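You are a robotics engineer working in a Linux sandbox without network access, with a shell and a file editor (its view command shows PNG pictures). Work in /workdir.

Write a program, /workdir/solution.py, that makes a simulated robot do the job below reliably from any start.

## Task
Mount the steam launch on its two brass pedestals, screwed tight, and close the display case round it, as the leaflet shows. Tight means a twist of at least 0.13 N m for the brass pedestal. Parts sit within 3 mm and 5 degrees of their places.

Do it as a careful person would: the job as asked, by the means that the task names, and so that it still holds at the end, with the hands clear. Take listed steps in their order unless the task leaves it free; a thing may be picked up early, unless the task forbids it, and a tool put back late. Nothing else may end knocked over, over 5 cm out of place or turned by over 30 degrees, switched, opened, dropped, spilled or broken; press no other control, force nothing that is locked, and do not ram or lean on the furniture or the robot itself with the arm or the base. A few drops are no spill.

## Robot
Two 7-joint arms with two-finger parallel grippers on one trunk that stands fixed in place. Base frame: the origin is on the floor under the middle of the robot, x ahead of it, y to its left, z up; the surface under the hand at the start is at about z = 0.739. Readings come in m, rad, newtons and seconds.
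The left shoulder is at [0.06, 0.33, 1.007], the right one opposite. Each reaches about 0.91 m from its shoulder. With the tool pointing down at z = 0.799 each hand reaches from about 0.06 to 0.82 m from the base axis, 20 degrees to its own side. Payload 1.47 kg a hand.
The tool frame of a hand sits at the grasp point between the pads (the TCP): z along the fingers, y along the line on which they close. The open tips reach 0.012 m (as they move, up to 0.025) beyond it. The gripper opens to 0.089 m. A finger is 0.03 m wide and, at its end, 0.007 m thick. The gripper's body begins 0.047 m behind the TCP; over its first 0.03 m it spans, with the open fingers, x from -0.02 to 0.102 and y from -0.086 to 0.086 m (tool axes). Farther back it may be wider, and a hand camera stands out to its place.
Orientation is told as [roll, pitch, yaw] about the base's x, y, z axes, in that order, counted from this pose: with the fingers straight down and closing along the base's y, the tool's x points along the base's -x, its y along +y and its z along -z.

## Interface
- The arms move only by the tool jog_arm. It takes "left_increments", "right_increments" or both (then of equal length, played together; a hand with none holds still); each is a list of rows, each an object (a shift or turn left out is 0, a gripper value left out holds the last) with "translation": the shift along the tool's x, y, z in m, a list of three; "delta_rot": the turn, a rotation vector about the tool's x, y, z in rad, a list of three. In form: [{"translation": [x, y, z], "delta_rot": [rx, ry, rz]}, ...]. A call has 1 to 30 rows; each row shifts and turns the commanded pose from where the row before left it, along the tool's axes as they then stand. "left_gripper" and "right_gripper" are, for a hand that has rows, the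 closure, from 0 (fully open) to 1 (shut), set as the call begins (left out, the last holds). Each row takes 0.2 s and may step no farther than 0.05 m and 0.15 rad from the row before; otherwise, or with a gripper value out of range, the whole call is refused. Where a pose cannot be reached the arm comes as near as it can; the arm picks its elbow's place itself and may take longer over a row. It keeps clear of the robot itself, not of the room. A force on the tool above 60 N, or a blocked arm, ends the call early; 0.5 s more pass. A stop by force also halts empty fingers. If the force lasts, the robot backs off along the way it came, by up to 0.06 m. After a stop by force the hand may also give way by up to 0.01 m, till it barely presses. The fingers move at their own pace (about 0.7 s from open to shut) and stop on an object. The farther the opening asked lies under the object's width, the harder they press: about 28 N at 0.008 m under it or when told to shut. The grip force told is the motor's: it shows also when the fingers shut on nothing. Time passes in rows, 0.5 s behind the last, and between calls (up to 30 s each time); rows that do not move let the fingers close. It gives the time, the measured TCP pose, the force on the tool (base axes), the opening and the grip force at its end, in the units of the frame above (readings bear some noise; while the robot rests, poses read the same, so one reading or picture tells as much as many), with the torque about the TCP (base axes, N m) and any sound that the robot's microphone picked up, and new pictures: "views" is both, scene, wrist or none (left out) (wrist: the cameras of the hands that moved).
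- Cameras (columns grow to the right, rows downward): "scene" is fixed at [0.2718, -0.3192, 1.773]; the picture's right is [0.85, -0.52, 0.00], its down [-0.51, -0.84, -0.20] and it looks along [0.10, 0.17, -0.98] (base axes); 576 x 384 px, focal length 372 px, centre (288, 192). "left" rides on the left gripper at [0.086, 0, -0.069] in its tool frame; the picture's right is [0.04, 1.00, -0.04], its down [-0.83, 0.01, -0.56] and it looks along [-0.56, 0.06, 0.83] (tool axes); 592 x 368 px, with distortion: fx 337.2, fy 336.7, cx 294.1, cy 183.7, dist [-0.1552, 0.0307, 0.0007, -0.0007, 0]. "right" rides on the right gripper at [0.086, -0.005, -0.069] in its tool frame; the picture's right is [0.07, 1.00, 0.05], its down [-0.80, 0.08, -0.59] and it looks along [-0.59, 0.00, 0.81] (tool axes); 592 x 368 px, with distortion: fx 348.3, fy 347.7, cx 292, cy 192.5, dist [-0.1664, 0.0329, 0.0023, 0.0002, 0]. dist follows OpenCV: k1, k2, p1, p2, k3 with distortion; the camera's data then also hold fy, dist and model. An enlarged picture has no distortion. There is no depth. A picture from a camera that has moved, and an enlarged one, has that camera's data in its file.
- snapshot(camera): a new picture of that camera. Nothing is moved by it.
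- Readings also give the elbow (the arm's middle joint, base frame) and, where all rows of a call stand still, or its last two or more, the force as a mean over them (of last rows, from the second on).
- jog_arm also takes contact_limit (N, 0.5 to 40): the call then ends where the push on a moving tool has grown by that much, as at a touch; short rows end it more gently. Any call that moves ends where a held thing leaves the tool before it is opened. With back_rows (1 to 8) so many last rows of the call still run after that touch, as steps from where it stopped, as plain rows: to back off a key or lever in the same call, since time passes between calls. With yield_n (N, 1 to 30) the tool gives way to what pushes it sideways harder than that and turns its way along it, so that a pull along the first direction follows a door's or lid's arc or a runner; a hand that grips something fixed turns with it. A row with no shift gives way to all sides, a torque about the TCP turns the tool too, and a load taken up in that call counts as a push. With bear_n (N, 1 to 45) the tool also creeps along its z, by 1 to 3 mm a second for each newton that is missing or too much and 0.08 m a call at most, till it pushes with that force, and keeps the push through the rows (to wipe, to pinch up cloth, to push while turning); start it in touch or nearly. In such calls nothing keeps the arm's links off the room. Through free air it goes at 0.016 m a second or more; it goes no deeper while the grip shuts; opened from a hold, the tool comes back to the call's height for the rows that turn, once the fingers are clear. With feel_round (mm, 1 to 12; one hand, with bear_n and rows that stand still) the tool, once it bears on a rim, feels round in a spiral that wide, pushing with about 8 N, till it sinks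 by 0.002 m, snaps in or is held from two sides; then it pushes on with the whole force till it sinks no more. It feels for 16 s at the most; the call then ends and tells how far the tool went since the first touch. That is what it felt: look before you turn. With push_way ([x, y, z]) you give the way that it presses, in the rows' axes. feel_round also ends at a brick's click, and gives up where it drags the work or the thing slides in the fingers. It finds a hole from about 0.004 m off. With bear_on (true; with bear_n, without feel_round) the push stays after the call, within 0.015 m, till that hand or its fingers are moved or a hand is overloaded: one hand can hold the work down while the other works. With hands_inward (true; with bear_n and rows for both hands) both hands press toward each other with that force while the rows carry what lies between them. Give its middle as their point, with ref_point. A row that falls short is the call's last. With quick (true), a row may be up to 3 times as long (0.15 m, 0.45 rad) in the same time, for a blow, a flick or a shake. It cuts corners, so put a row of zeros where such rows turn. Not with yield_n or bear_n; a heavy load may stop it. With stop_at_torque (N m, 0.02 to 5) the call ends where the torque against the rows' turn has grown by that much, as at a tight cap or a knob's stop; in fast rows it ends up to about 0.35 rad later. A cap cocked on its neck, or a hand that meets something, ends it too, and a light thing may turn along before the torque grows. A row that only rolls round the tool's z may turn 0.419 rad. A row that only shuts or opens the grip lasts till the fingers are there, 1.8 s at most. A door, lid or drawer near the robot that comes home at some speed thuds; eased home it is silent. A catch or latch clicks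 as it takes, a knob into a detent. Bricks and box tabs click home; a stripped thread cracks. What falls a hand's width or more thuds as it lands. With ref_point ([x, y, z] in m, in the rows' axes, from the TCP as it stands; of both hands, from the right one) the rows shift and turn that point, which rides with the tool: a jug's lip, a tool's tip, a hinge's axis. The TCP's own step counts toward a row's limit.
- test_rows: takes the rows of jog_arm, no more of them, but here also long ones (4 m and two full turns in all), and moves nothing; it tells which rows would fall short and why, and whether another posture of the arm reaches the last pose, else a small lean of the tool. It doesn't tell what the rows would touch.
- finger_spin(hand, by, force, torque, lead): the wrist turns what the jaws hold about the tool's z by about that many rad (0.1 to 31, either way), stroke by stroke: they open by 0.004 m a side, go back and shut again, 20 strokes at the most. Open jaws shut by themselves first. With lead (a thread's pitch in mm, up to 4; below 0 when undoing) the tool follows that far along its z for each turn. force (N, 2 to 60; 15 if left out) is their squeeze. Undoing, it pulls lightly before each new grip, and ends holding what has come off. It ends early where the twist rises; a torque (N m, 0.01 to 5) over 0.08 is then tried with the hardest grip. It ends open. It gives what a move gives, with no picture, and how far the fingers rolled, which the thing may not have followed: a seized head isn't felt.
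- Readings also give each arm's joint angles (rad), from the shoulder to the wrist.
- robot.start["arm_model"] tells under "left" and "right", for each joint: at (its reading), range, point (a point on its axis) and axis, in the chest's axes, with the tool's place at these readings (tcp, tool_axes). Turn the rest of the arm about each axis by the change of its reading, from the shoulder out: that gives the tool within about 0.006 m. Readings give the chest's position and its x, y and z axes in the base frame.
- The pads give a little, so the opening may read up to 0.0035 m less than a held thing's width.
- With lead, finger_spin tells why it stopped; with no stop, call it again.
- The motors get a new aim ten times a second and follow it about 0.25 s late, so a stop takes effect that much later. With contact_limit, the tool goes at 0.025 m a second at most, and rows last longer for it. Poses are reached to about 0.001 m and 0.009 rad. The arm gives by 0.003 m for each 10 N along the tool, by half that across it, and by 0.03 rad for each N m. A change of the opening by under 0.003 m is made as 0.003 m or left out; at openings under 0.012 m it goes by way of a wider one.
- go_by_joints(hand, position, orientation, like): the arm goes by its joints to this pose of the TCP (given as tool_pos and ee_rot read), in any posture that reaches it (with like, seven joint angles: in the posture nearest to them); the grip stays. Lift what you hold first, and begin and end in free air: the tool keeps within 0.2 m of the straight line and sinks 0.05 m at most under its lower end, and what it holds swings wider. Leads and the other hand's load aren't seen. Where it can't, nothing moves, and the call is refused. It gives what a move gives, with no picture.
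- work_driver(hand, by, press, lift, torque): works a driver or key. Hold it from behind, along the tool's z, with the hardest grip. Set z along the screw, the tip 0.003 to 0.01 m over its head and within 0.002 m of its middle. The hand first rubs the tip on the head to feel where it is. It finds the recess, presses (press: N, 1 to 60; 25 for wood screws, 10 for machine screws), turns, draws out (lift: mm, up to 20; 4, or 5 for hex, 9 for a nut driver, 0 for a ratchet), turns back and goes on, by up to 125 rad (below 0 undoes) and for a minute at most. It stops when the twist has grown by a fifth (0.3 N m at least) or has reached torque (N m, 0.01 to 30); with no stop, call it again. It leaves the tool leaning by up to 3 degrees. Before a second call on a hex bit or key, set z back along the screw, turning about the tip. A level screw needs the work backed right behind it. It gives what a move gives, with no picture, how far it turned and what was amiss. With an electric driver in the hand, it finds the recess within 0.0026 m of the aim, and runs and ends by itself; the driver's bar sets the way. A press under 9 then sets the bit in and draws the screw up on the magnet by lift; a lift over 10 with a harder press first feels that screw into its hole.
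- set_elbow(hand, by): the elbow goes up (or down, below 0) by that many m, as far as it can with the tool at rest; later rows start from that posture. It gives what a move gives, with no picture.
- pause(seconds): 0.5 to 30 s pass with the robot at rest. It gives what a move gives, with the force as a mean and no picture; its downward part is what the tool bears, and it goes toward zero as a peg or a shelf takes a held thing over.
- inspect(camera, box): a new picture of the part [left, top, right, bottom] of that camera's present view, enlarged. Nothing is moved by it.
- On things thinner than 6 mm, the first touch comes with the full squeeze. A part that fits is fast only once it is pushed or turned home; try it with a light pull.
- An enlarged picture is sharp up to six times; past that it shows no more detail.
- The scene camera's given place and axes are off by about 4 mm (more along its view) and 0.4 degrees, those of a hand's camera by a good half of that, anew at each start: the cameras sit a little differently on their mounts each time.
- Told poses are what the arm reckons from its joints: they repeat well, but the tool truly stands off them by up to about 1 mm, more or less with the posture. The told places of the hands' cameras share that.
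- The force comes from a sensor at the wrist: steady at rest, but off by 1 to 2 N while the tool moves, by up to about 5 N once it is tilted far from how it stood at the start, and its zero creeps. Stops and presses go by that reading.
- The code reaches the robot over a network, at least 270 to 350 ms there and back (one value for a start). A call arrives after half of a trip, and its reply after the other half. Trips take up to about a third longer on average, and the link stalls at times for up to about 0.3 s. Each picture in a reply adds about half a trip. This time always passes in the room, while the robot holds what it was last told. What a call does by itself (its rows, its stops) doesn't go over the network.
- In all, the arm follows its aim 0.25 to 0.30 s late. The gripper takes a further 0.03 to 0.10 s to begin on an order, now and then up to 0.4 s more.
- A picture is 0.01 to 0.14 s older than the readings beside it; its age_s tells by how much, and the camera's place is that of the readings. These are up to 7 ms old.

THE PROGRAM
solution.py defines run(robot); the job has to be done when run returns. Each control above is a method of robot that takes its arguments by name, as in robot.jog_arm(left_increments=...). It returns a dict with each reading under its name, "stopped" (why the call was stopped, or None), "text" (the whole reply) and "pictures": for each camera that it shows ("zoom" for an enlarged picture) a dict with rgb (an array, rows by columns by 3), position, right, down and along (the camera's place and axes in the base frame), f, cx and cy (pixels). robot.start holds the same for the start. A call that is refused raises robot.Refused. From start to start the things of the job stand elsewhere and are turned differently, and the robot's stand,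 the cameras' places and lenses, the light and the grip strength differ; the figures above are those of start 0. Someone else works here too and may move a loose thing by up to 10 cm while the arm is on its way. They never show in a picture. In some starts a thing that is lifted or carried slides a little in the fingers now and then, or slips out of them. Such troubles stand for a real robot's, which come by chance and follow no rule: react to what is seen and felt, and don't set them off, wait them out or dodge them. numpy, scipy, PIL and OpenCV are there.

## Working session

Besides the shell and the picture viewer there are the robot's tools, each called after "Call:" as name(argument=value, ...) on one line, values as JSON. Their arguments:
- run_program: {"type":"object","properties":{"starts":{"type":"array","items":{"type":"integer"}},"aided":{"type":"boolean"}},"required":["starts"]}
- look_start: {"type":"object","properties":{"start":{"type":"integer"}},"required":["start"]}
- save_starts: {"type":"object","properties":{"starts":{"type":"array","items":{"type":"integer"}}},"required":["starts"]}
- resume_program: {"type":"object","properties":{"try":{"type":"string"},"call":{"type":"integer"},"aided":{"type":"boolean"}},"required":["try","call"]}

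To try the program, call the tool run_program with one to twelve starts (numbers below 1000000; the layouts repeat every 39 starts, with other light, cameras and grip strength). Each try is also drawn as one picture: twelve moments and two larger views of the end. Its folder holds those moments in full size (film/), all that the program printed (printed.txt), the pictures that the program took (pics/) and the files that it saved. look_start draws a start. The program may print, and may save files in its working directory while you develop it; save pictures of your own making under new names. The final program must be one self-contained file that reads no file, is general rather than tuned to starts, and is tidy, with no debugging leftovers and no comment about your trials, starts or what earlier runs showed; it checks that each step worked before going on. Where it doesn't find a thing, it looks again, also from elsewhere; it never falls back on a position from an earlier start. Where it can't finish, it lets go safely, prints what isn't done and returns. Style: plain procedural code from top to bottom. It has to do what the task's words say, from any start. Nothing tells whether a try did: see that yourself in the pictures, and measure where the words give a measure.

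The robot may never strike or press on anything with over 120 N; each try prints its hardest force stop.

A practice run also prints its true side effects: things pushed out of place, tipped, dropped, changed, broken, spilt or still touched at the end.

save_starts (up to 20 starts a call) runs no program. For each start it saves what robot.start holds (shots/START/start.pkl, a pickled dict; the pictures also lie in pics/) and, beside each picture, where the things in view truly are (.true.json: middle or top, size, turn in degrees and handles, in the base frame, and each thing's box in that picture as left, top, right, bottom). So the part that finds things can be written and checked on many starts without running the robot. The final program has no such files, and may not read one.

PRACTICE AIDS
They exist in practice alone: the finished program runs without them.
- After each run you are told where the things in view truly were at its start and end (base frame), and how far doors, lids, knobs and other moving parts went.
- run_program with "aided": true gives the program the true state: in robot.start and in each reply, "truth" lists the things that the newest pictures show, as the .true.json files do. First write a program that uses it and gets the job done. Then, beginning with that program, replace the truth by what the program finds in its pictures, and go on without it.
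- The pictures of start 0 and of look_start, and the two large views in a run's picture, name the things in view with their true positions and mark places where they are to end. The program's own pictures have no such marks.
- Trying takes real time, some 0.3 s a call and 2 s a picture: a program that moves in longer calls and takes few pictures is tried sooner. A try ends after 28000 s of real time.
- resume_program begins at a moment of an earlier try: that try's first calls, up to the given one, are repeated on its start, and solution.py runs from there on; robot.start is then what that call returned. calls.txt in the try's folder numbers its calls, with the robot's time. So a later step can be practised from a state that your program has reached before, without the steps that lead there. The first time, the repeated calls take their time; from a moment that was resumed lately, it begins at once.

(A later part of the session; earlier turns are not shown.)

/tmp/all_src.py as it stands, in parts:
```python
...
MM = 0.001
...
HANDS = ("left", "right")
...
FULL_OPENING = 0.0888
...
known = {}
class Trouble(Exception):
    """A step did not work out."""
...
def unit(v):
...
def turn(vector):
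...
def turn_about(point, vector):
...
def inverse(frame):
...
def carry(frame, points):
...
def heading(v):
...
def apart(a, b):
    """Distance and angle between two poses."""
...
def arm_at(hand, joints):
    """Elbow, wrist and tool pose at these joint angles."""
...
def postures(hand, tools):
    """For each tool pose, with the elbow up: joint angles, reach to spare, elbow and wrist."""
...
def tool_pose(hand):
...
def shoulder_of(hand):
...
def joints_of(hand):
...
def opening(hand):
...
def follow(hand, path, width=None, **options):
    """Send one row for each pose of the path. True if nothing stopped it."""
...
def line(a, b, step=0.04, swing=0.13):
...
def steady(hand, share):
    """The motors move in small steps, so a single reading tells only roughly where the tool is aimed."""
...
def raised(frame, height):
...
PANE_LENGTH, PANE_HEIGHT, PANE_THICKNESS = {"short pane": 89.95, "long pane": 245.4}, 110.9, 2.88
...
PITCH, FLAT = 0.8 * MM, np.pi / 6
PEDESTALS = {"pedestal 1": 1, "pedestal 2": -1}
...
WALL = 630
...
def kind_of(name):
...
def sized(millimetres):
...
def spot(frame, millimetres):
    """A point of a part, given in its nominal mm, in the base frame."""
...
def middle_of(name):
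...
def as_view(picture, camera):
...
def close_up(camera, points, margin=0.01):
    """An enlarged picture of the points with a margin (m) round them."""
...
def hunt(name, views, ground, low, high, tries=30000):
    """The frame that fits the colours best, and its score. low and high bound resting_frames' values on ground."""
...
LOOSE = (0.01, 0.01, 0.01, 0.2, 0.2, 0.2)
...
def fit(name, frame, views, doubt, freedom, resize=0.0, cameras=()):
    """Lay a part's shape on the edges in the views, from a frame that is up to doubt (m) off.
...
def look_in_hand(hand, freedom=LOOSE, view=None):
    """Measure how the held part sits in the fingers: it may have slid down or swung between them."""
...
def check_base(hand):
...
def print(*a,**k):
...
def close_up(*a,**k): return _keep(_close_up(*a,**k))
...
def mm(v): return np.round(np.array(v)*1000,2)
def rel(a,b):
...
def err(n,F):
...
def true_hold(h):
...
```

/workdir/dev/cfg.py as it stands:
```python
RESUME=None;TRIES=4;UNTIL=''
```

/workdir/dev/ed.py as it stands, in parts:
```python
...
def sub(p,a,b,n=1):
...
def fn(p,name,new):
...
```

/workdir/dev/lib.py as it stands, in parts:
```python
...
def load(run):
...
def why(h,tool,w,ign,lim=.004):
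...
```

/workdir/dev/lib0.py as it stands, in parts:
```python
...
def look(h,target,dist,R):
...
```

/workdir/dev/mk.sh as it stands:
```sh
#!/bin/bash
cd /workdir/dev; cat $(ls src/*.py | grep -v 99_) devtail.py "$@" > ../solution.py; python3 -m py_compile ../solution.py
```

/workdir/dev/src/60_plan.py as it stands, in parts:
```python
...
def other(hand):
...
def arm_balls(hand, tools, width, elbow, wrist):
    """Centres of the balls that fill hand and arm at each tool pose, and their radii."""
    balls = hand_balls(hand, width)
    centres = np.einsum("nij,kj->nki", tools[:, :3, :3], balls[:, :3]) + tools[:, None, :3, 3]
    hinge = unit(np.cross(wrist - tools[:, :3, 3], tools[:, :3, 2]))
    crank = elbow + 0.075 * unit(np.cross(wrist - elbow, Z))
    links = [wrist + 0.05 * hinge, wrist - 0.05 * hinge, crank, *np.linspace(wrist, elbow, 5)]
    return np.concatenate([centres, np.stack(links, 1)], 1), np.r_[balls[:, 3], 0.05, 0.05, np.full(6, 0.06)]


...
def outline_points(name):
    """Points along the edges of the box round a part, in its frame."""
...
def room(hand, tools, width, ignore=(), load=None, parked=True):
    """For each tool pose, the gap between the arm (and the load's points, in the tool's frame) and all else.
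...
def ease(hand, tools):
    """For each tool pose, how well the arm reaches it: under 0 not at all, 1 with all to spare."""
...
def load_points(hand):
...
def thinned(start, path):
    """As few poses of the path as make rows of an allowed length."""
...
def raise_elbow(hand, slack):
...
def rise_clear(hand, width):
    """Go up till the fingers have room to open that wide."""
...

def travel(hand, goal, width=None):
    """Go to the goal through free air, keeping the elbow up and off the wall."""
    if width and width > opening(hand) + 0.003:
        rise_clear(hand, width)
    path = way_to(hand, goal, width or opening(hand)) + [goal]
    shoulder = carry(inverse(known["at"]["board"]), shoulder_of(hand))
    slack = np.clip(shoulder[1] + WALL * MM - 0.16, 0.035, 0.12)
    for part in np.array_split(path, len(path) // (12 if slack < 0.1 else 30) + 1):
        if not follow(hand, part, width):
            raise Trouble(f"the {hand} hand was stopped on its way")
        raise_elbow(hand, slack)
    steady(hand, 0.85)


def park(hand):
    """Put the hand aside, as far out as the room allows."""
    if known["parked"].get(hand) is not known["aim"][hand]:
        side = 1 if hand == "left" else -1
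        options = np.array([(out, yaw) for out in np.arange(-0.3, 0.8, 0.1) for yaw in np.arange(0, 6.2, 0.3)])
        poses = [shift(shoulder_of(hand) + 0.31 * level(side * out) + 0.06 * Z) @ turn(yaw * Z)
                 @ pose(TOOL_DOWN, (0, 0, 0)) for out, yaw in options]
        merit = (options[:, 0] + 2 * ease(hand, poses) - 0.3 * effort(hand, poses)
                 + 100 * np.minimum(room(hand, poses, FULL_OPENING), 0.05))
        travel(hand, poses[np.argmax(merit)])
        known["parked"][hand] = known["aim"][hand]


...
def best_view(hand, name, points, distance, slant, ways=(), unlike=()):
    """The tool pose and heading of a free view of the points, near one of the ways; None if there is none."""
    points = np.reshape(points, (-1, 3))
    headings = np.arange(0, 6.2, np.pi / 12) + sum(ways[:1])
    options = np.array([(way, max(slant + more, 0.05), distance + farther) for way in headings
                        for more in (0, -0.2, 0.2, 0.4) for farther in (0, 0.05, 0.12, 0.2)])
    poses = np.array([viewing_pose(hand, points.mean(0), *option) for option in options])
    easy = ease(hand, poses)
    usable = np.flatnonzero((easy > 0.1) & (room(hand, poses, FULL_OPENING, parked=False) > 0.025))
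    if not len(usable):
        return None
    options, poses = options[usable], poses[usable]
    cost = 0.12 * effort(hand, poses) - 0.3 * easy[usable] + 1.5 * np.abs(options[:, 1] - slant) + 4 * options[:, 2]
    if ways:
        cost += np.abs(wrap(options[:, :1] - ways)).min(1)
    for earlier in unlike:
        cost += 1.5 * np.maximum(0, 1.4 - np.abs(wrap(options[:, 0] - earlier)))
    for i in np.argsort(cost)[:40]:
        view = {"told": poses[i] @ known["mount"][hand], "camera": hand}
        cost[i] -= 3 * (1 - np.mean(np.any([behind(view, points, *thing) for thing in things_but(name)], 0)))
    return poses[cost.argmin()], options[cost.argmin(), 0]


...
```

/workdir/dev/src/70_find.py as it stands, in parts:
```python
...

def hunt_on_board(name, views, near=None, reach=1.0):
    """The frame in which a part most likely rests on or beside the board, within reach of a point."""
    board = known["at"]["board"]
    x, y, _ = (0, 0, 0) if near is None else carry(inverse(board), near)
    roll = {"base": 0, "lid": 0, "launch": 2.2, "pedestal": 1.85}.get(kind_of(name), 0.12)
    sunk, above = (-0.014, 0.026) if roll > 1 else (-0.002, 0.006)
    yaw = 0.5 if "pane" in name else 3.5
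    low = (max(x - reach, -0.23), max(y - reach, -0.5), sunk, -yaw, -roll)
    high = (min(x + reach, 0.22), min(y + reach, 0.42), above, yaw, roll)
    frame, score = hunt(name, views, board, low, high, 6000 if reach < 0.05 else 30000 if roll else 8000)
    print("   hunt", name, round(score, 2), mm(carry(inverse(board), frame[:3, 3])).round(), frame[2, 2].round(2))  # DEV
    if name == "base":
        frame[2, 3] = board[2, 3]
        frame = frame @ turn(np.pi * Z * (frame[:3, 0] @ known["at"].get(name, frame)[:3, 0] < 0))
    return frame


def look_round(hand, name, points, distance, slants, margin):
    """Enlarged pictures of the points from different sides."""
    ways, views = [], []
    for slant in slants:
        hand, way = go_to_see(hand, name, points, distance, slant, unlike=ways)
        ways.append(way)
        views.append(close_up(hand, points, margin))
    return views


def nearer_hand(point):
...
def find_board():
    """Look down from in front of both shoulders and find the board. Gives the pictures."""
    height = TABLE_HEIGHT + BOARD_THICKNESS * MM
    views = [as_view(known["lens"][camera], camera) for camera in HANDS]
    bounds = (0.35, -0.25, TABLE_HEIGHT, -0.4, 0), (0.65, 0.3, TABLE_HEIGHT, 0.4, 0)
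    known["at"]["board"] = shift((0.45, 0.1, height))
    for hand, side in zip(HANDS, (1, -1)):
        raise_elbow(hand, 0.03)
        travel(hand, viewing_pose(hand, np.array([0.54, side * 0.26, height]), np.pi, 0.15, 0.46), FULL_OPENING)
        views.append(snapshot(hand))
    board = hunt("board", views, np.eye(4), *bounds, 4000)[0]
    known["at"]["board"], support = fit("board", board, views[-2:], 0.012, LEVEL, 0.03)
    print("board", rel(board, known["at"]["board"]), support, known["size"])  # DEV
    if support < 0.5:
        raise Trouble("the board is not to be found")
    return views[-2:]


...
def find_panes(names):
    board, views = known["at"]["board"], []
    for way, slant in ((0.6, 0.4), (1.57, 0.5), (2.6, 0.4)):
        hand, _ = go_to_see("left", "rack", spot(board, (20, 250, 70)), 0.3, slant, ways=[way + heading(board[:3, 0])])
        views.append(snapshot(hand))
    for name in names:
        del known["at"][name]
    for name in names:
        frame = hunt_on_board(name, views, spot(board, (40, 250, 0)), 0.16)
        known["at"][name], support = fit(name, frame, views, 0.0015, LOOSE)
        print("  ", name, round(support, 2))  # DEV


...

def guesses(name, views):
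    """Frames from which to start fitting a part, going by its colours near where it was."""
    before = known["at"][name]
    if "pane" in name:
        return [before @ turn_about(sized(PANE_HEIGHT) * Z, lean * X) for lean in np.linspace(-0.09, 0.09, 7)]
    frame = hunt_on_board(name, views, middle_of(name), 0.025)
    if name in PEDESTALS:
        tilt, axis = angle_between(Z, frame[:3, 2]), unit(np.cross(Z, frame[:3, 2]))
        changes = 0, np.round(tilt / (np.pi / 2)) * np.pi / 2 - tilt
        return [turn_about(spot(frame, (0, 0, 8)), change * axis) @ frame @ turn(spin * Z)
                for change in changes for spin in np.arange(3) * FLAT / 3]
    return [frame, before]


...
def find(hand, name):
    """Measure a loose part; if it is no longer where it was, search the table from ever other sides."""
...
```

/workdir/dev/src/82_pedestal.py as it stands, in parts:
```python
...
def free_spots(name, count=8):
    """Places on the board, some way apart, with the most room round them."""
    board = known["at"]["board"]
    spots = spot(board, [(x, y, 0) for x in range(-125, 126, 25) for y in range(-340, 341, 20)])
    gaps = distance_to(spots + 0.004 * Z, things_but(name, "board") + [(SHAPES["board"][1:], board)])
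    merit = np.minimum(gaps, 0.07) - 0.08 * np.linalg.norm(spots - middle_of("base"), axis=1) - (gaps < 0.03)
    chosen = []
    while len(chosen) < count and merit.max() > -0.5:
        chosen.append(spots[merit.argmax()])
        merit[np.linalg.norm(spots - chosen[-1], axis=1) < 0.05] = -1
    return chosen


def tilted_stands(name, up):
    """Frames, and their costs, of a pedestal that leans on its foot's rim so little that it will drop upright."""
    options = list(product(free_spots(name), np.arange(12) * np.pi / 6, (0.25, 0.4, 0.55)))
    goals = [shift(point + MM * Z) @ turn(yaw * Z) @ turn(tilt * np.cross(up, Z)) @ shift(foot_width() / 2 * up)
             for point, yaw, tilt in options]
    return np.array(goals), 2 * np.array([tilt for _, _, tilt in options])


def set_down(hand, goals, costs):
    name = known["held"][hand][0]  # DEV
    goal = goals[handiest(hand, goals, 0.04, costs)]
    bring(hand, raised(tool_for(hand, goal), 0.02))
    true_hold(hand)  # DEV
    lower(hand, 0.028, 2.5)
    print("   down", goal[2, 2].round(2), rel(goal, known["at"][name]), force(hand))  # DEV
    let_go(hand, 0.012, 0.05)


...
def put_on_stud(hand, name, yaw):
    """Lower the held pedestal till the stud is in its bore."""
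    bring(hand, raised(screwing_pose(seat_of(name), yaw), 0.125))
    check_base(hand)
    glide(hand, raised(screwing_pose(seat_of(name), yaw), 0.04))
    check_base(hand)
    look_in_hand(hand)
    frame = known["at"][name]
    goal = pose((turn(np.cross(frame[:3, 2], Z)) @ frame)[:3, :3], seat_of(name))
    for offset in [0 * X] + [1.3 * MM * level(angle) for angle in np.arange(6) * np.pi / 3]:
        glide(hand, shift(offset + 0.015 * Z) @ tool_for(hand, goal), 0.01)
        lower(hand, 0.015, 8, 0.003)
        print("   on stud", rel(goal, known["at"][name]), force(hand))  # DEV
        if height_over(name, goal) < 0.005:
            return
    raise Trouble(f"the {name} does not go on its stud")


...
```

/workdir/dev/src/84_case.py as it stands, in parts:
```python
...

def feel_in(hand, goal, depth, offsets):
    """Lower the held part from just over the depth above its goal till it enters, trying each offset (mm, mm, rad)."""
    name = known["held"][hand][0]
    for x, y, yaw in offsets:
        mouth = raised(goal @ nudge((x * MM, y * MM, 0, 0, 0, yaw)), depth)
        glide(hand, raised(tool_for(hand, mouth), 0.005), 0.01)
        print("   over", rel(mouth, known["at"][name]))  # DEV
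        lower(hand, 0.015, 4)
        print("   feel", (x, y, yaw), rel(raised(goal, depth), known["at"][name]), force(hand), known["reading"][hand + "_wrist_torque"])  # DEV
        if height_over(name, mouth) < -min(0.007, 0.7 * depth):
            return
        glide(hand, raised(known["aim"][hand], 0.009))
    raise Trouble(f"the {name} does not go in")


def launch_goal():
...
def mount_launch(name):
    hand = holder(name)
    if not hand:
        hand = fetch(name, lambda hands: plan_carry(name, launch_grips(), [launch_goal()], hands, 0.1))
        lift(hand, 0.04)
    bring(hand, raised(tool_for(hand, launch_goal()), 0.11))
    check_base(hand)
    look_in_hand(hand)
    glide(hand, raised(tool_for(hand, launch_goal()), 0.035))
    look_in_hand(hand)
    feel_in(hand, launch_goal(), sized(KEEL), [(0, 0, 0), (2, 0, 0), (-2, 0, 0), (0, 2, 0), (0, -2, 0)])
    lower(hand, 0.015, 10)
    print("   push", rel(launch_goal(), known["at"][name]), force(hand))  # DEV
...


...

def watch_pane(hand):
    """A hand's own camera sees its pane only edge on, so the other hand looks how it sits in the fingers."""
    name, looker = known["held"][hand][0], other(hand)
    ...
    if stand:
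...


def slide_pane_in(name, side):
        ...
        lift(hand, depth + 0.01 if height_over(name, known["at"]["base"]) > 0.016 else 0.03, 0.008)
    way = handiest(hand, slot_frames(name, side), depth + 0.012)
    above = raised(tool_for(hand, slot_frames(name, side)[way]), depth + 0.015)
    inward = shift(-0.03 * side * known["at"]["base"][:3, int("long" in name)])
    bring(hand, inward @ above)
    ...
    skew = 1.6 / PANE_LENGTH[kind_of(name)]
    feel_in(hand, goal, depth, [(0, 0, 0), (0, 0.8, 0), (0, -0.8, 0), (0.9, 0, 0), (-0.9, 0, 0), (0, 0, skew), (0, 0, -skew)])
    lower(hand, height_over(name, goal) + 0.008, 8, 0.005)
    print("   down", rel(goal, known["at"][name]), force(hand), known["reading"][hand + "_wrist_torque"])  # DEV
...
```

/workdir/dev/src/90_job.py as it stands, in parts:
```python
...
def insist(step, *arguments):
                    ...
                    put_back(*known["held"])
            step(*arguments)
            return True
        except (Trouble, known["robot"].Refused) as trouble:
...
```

View /tmp/m.png

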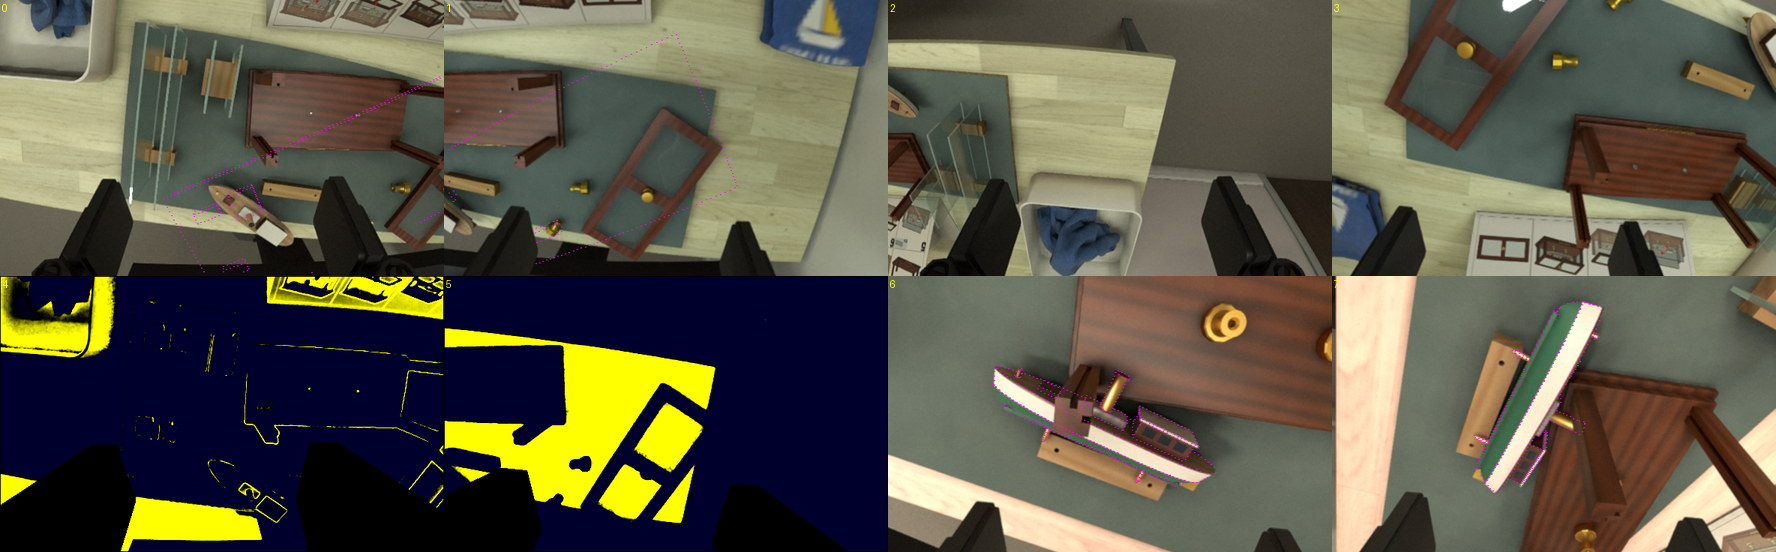

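```bash
cd /workdir/dev; cat >> lib.py <<'E'
def calls(L,a,b,h):
    c0=known.get('call0',0)-len(L) if False else 0
    for i in range(a-1,b):
        c,x,r=L[i]
        if h+'_tool_pos' in r: print(i+1,c[:4],len(x.get(h+'_increments',[])),x.get('contact_limit',''),mm(r[h+'_tool_pos']),r[h+'_contact_force'],mm(r[h+'_grip_width']),(r['stopped'] or '')[:70])
def ck(run,tag): known.update(pickle.load(open(f'/workdir/runs/{run}/ck_{tag}.pkl','rb')))
E
cat > lg <<'E'
#!/bin/bash
grep -v "elbow\|  stroke\|  tight\|checkpoint t${4:+\\|$4}" /workdir/runs/$1/log.txt | awk "\$1>=${2:-0} && \$1<=${3:-9999}" | sed 's/  */ /g;s/\[ /[/g;s/; the commanded.*//;s/np.float64//g' | cut -c1-150
E
chmod +x lg; cat > /tmp/a.py <<'E'
import sys;sys.path.insert(0,'/workdir/dev')
from lib import *
V,L=load('027_start4');calls(L,107,110,'left');calls(L,158,160,'left')
V,L=load('027_start1');ck('027_start1','survey');calls(L,84,90,'left')
for i in (86,88):
    known['reading'].update(L[i][2]);T=tool_pose('left');print(T[:3].round(2),joints_of('left'),postures('left',T)[0].round(2),known['reading']['left_elbow'],postures('left',T)[2]);why('left',T,.03,['pedestal 1'],.03)
E
python3 /tmp/a.py; ./lg 027_start9 135 200; ./lg 027_start6 55 66
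```

```text
107 jog_ 1  [346.6 245.6 814.3] [0.3, -0.3, -0.3] 35.6 
108 jog_ 7 4 [346.7 246.5 794.1] [0.2, -0.4, -0.7] 35.6 stopped in row 7 (left hand): the force on the tool changed by as much
109 jog_ 2  [347.1 246.  793.8] [-0.2, 0.2, 1.3] 35.6 
110 jog_ 1  [346.7 245.9 792.4] [-1.7, 0.4, 5.1] 35.6 
158 jog_ 1  [348.  245.4 814.1] [0.1, 0.1, -0.2] 35.6 
159 jog_ 7 4 [347.6 245.  786.7] [0.0, 0.0, -0.3] 35.6 
160 jog_ 2  [348. 245. 787.] [0.3, 0.1, -0.1] 25.2 
84 jog_ 3  [ 426.5 -129.9  822.9] [0.5, -0.1, -1.5] 24.4 
85 jog_ 18  [429.2 -81.9 812.1] [0.8, 0.1, -1.5] 24.4 
87 jog_ 8 2.5 [429.6 -82.8 790. ] [1.1, 0.2, -1.3] 24.4 stopped in row 8 (left hand): the force on the tool changed by as much
88 jog_ 1  [429.6 -82.8 790. ] [0.5, 0.9, 1.4] 24.4 
89 jog_ 1  [429.2 -81.7 789.7] [1.0, 0.1, 0.0] 24.4 
90 jog_ 2  [429.7 -82.9 789.9] [0.8, 0.4, -1.3] 36.4 
[[-0.49 -0.5  -0.71  0.43]
 [-0.28  0.87 -0.41 -0.08]
 [ 0.82  0.   -0.57  0.79]] [-0.005  1.077  0.777  1.449  0.187  1.279 -2.105] [[ 0.52  0.9  -0.    1.4   0.8   1.5  -2.44]] [0.3361, 0.2948, 1.113] [[0.2867 0.1988 1.148 ]]
   board 3.83 [-11.5  -18.5   21.47]
   base 5.83 [  25.52   87.49 -246.86]
   sur0 15.33 [-11.5  -18.5   21.47]
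[[-0.49 -0.5  -0.71  0.43]
 [-0.28  0.86 -0.41 -0.08]
 [ 0.82  0.   -0.57  0.79]] [-0.009  1.075  0.777  1.452  0.188  1.278 -2.107] [[ 0.52  0.9  -0.    1.41  0.8   1.5  -2.44]] [0.3359, 0.296, 1.114] [[0.2865 0.1995 1.1488]]
   board 3.58 [-11.5  -18.5   21.47]
   base 5.24 [  25.86   87.39 -246.86]
   sur0 15.08 [-11.5  -18.5   21.47]
144 glance base 0.99 [-0.23 0.33 -0. ] mm [-0. -0. 3.3] mrad err [-0.3 0.9 -0.2]
145 glance pedestal 2 0.93 [-0.05 -0.18 -0.18] mm [-0. 0. 31.3] mrad err [-0.4 0.6 -1. ]
146 == checkpoint p2 call 146 t 377.0 cpu 36
150 hunt pedestal 1 0.2 [-126. -204. 17.] 0.42
150 measure pedestal 1 right 0.28 err [17.1 10. 14.8] -0.09
162 hunt pedestal 1 0.77 [-132. -222. 14.] 0.21
166 hunt pedestal 1 0.43 [-129. -198. -5.] 0.74
166 measure pedestal 1 right 0.32 err [2.2 -1.3 -8.6] 0.855
178 hunt pedestal 1 0.72 [-134. -222. 5.] 0.35
182 hunt pedestal 1 0.44 [-132. -217. -6.] 0.75
182 measure pedestal 1 right 0.36 err [0.6 0.7 -5.5] 0.659
182 Trouble: the pedestal 1 is not to be found
194 hunt pedestal 1 0.73 [-134. -222. 6.] 0.31
198 hunt pedestal 1 0.43 [-136. -217. -5.] 0.66
198 measure pedestal 1 right 0.96 err [-0.2 -0.2 -0.8] -0.235
198 plan pedestal 1 [('left', -0.67, 0.0), ('right', -0.67, 0.0)]
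200 glance pedestal 1 0.96 [-0.24 -0.07 -0.16] mm [-0. -0. 0.] mrad err [-0.1 -0.4 -0.9]
57 hunt long pane 1 0.57 [17. 288. 3.] 1.0
57 long pane 1 0.95
57 hunt long pane 2 0.48 [19. 324. 2.] 1.0
57 long pane 2 0.88
57 hunt short pane 1 0.52 [87. 210. 0.] 1.0
57 short pane 1 0.91
57 hunt short pane 2 0.31 [86. 243. 4.] 1.0
57 short pane 2 0.92
57 == checkpoint survey call 57 t 140.9 cpu 25
62 hunt pedestal 1 0.27 [-79. -175. 9.] 0.16
62 measure pedestal 1 right 0.95 err [-0.5 1.1 -0.1] -0.001
62 plan pedestal 1 [('left', -0.5, 0.0), ('right', -0.53, 0.0)]
65 glance pedestal 1 0.18 [1.58 -0.11 0.1 ] mm [0. 0. 0.] mrad err [4.1 87.6 1.7]
65 Trouble: the pedestal 1 has moved
```

```bash
cd /workdir/dev; python3 - <<'E'
from ed import *
p='src/70_find.py'
sub(p,'''    views = [as_view(known["lens"][camera], camera) for camera in HANDS]
''','''    views = []
''')
sub(p,'views[-2:]','views',0)
fn(p,'hunt_on_board','''
def hunt_on_board(name, views, near=None, reach=1.0, yaws=(-3.5, 3.5), rolls=None):
    """The frame in which a part most likely rests on or beside the board, within reach of a point."""
    board = known["at"]["board"]
    x, y, _ = (0, 0, 0) if near is None else carry(inverse(board), near)
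    roll = {"base": 0, "lid": 0, "launch": 2.2, "pedestal": 1.85}.get(kind_of(name), 0.12)
    heights = (-0.014, 0.026) if roll > 1 else (-0.002, 0.006)
    low, high = zip(np.clip((x - reach, x + reach), -0.25, 0.3), np.clip((y - reach, y + reach), -0.55, 0.45),
                    heights, yaws, rolls or (-roll, roll))
    frame, score = hunt(name, views, board, low, high, 5000 if reach < 0.05 else 36000 if roll else 10000)
    if reach > 0.05: print("   hunt", name, round(score, 2), mm(carry(inverse(board), frame[:3, 3])).round(), frame[2, 2].round(2))  # DEV
    if name == "base":
        frame[2, 3] = board[2, 3]
        frame = frame @ turn(np.pi * Z * (frame[:3, 0] @ known["at"].get(name, frame)[:3, 0] < 0))
    return frame
''')
sub(p,'spot(board, (40, 250, 0)), 0.16)','spot(board, (40, 250, 0)), 0.16, (-0.5, 0.5))')
fn(p,'guesses','''
def guesses(name, views):
    """Frames from which to start fitting a part: as it was, or going by its colours near there."""
    yield (before := known["at"][name])
    if "pane" in name:
        yield from (before @ turn_about(sized(PANE_HEIGHT) * Z, lean * X) for lean in np.linspace(-0.075, 0.075, 6))
    elif name in PEDESTALS:
        for yaw, rolls in [(0, (0, 0.05)), *product(np.arange(4) * np.pi / 2, [(1.3, 1.85)])]:
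            frame = hunt_on_board(name, views, middle_of(name), 0.025, (yaw, yaw + np.pi / 2), rolls)
            yield from (frame @ turn(spin * Z) for spin in np.arange(3) * FLAT / 3)
    else:
        yield from (hunt_on_board(name, views, middle_of(name), 0.025, (yaw, yaw + 3.5)) for yaw in (0, 2, 4))
''')
p='src/60_plan.py'
fn(p,'way_to','''
def swings(hand, goal):
    """Ways to the goal that turn the tool as the joints would: with the TCP going straight, if it can, and round."""
    start, first, last = known["aim"][hand], joints_of(hand), postures(hand, goal)[0][0]
    count = int(np.abs(last - first).max() / 0.12 + apart(start, goal)[0] / 0.06) + 2
    curved = np.array([start, *(arm_at(hand, joints)[2] for joints in np.linspace(first, last, count)[1:-1]), goal])
    straight = curved.copy()
    straight[:, :3, 3] = np.linspace(start[:3, 3], goal[:3, 3], count)
    for swing, height in product((straight, curved), min(start[2, 3], goal[2, 3]) + np.arange(0, 0.33, 0.025)):
        corners = np.array([raised(frame, max(0, height - frame[2, 3])) for frame in swing])
        for _ in range(3):
            joints, spare, _, wrist = postures(hand, corners)
            inward = unit((shoulder_of(hand) - wrist) * (1, 1, 0))
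            corners[:, :3, 3] += inward * np.maximum(0.006 - spare, 0)[:, None]
        if swing is curved or (ease(hand, corners).min() > 0 and np.abs(np.diff(joints, axis=0)).max() < 0.3):
            corners = [start, *corners, goal]
            yield [frame for a, b in zip(corners, corners[1:]) if sum(apart(a, b)) > 1e-6
                   for frame in line(a, b, 0.02)] or [goal]


def way_to(hand, goal, width):
    """Poses that lead to the goal: up, across and down, no higher than needed. None if there is no free way."""
    start, load = known["aim"][hand], load_points(hand)
    ends = room(hand, [start, goal], width, load=load, parked=False)
    least, best = 0.021, None
    for path in swings(hand, goal):
        places = np.array(path)[:, :3, 3]
        wanted = np.min([gap - 0.003 + 0.1 * np.linalg.norm((places - end[:3, 3])[:, :2], axis=1)
                         for gap, end in zip(ends, (start, goal))], 0)
        gaps = room(hand, path, width, load=load, parked=False)
        lack = np.max(np.minimum(wanted, 0.03) - gaps)
        if lack < least - 0.001 and gaps.min() > min(0, ends.min() - 0.003):
            least, best = lack, thinned(start, path) + [goal]
        if least <= 0:
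            break
    return best
''')
fn(p,'travel','''
def travel(hand, goal, width=None):
    """Go to the goal through free air, keeping the elbow up and off the wall."""
    if width and width > opening(hand) + 0.003:
        rise_clear(hand, width)
    path = way_to(hand, goal, width or opening(hand))
    if not path:
        raise Trouble(f"the {hand} hand finds no free way")
    shoulder = carry(inverse(known["at"]["board"]), shoulder_of(hand))
    wrist = postures(hand, goal)[3][0] - known["at"]["board"][:3, 3]
    slack = np.clip(min(shoulder[1] + WALL * MM - 0.16, wrist[2] - 0.24), 0.035, 0.12)
    for part in np.array_split(path, len(path) // (12 if slack < 0.1 else 30) + 1):
        if not follow(hand, part, width):
            raise Trouble(f"the {hand} hand was stopped on its way")
        raise_elbow(hand, slack)
    steady(hand, 0.85)
''')
sub(p,'0.05, 0.05, np.full(6, 0.06)]','0.058, 0.058, np.full(6, 0.065)]')
sub(p,'''    return poses[cost.argmin()], options[cost.argmin(), 0]
''','''    return next(((poses[i], options[i, 0]) for i in np.argsort(cost)[:40:3] if way_to(hand, poses[i], opening(hand))),
                None)
''')
p='src/84_case.py'
fn(p,'watch_pane','''
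def come_to_watch(hand):
    """A hand's own camera sees its pane only edge on, so the other hand comes to look at its face, if it can."""
    name = known["held"][hand][0]
    frame = known["at"][name]
    points = np.concatenate([carry(raised(frame, height), outline_points(name)) for height in (0, -0.04)])
    stand = best_view(other(hand), name, points, 0.28, 0.9, ways=[heading(side * frame[:3, 1]) for side in (-1, 1)])
    print("   watch", stand and (round(stand[1], 2), stand[0][:3, 3].round(2)))  # DEV
    if stand:
        travel(other(hand), stand[0], FULL_OPENING)


def watch_pane(hand):
    """Measure, against the posts in the other hand's picture, how the pane sits in the fingers."""
    if not is_parked(other(hand)):
        name = known["held"][hand][0]
        view = close_up(other(hand), carry(raised(known["at"][name], -0.02), outline_points(name)), 0.04)
        base, support = fit("base", known["at"]["base"], [view], 0.002, (0.002,) * 3 + (0.004,) * 3)
        print("   watch base", round(support, 2), rel(known["at"]["base"], base))  # DEV
        if support > 0.55:
            view["told"] = known["at"]["base"] @ inverse(base) @ view["told"]
        look_in_hand(hand, (0.01, 1e-5, 0.01, 1e-5, 0.2, 1e-5), view)
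''')
sub(p,'''    watch_pane(hand)
    goal''','''    come_to_watch(hand)
    watch_pane(hand)
    goal''')
sub(p,'depth + 0.012)\n    if above','depth + 0.015)\n    if above')
sub(p,'''    true_hold(hand)  # DEV
''','')
sub(p,'''    feel_in(hand, goal, depth, [(0, 0, 0), (0, 0.8, 0), (0, -0.8, 0), (0.9, 0, 0), (-0.9, 0, 0), (0, 0, skew), (0, 0, -skew)])
''','''    offsets = [(0, 0, 0), (0, 0.8, 0), (0, -0.8, 0), (0.9, 0, 0), (-0.9, 0, 0), (0, 0, skew), (0, 0, -skew)]
    feel_in(hand, goal, depth, offsets, watch_pane)
    park(other(hand))
''')
sub(p,'def feel_in(hand, goal, depth, offsets):','def feel_in(hand, goal, depth, offsets, look=look_in_hand):')
sub(p,'''    for x, y, yaw in offsets:
''','''    for x, y, yaw in offsets:
        look(hand)
''')
sub(p,'''0.035))
    look_in_hand(hand)
    feel_in(hand, launch_goal()''','''0.035))
    feel_in(hand, launch_goal()''')
sub(p,'''    look_in_hand(hand)
    check_base(hand)
    goal = lid_goals''','''    check_base(hand)
    goal = lid_goals''')
p='src/60_plan.py'
sub(p,'def park(hand):','''def is_parked(hand):
    return known["parked"].get(hand) is known["aim"][hand]


def park(hand):''')
sub(p,'if known["parked"].get(hand) is not known["aim"][hand]:','if not is_parked(hand):')
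sub('src/90_job.py','if known["parked"].get(hand) is not known["aim"][hand]:','if not is_parked(hand):')
sub('src/90_job.py','''            step(*arguments)
''','''                for name in known["lost"] & set(known["taken"]):
                    find(nearer_hand(middle_of(name)), name)
            step(*arguments)
''')
p='src/82_pedestal.py'
sub(p,'''    merit = np.minimum(gaps, 0.07) - 0.08 * np.linalg.norm(spots - middle_of("base"), axis=1) - (gaps < 0.03)
''','''    merit = np.minimum(gaps, 0.07) - 0.05 * cdist(spots, [middle_of("base"), middle_of(name)]).sum(1) - (gaps < 0.03)
''')
sub(p,'''    return np.array(goals), 2 * np.array([tilt for _, _, tilt in options])''','''    costs = [2 * tilt + 3 * np.linalg.norm(point - middle_of(name)) for point, _, tilt in options]
    return np.array(goals), np.array(costs)''')
sub(p,'range(-125, 126, 25)','range(-120, 121, 20)')
E
cat > t8.py <<'E'
from lib import *
import re,sys,lib
for d in sorted(glob.glob('/workdir/runs/%s*'%sys.argv[1])):
    run=d.split('/')[-1];V,L=load(run);o=run[4:]+':'
    for l in open(d+'/log.txt'):
        m=re.match(r'(\d+) measure (%s.*) (left|right) ([\d.]+)'%sys.argv[2],l)
        if not m: continue
        vs=[v for v in V if v['call']<=int(m[1])][-2:];n=m[2];known['at']=dict(vs[-1]['at']);known['reading'].update(L[int(m[1])-1][2])
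        t=time.time();fits=[fit(n,F,vs,.0015 if 'ped' in n else .004,LOOSE) for F in guesses(n,vs)]
        F,s=max(fits,key=lambda x:x[1]);o+=' %s>%.2f(%d)'%(m[4],s,sum(x[1]>s-.05 for x in fits))+(' '+m[1]+err(n,F) if s<.8 else '')
    print(o,round(time.time()-t,1) if 't' in dir() else '')
E
OMP_NUM_THREADS=1 python3 t8.py 027 pedestal
```

```text
start1: 0.87>0.87(3) 0.9>0.90(3) 0.97>0.97(6) 0.91>0.92(3) 0.91>0.91(4) 3.8
start2: 0.94>0.94(6) 0.88>0.88(2) 0.86>0.85(4) 0.88>0.89(3) 3.6
start3: 0.96>0.96(7) 0.93>0.93(7) 0.93>0.93(3) 0.94>0.95(3) 0.92>0.92(3) 3.1
start4: 0.36>0.98(7) 0.96>0.96(6) 0.96>0.96(7) 0.99>0.99(3) 0.95>0.95(7) 3.0
start6: 0.95>0.95(7) 0.93>0.93(3) 0.9>0.90(3) 0.01>0.02(16) 139err [-22.6 109.9  25.3] 0.32>0.90(2) 0.94>0.93(6) 0.89>0.89(3) 3.4
start7: 3.4
start8: 0.9>0.90(6) 0.9>0.89(3) 0.92>0.92(6) 0.86>0.85(3) 3.3
start9: 0.95>0.95(7) 0.97>0.97(2) 0.92>0.92(4) 0.28>0.29(5) 150err [17.  11.  16.6] 0.32>0.95(7) 0.36>0.96(6) 0.96>0.96(6) 0.92>0.91(3) 3.3
```

```bash
cd /workdir/dev; ls; wc -l src/*.py; cat res.sh; ls ../runs | tail -30
```

```text
carries.py
cfg.py
common.py
devtail.py
ed.py
exp1.py
exp10.py
exp2.py
exp3.py
exp4.py
exp5.py
exp6.py
exp7.py
exp8.py
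exp9.py
lg
lib.py
lib0.py
m1.py
m2.py
m3.py
m4.py
meas.py
mk.sh
mont.py
moves.py
res.sh
shapes0.py
show.py
src
t1.py
t2.py
t3.py
t4.py
t5.py
t6.py
t7.py
t8.py
   27 src/00_head.py
   69 src/10_geom.py
  199 src/20_arm.py
   67 src/30_solids.py
  119 src/35_things.py
   92 src/40_camera.py
  148 src/45_colour.py
  115 src/50_fit.py
  242 src/60_plan.py
  118 src/65_grips.py
  201 src/70_find.py
  131 src/80_handle.py
  208 src/82_pedestal.py
  142 src/84_case.py
   42 src/90_job.py
   21 src/99_run.py
 1941 total
#!/bin/bash
cd /workdir/dev; if [ "$1" = none ]; then echo "RESUME=None;TRIES=${2:-1};UNTIL='$3'" > cfg.py; else echo "RESUME='$(ls /workdir/runs/$1/ck_$2.pkl)';TRIES=${3:-1};UNTIL='$4'" > cfg.py; grep "checkpoint $2 " -h /workdir/runs/$1/*.txt; fi; ./mk.sh cfg.py exp9.py
016_start17
016_start19
016_start2
016_start22
016_start23
016_start3
016_start4
016_start7
016_start9
017_start0
018_start0
019_start0
020_start0
021_start0
022_start0
023_start0
024_start0
025_start0
026_start1
026_start2
026_start3
026_start4
027_start1
027_start2
027_start3
027_start4
027_start6
027_start7
027_start8
027_start9
```

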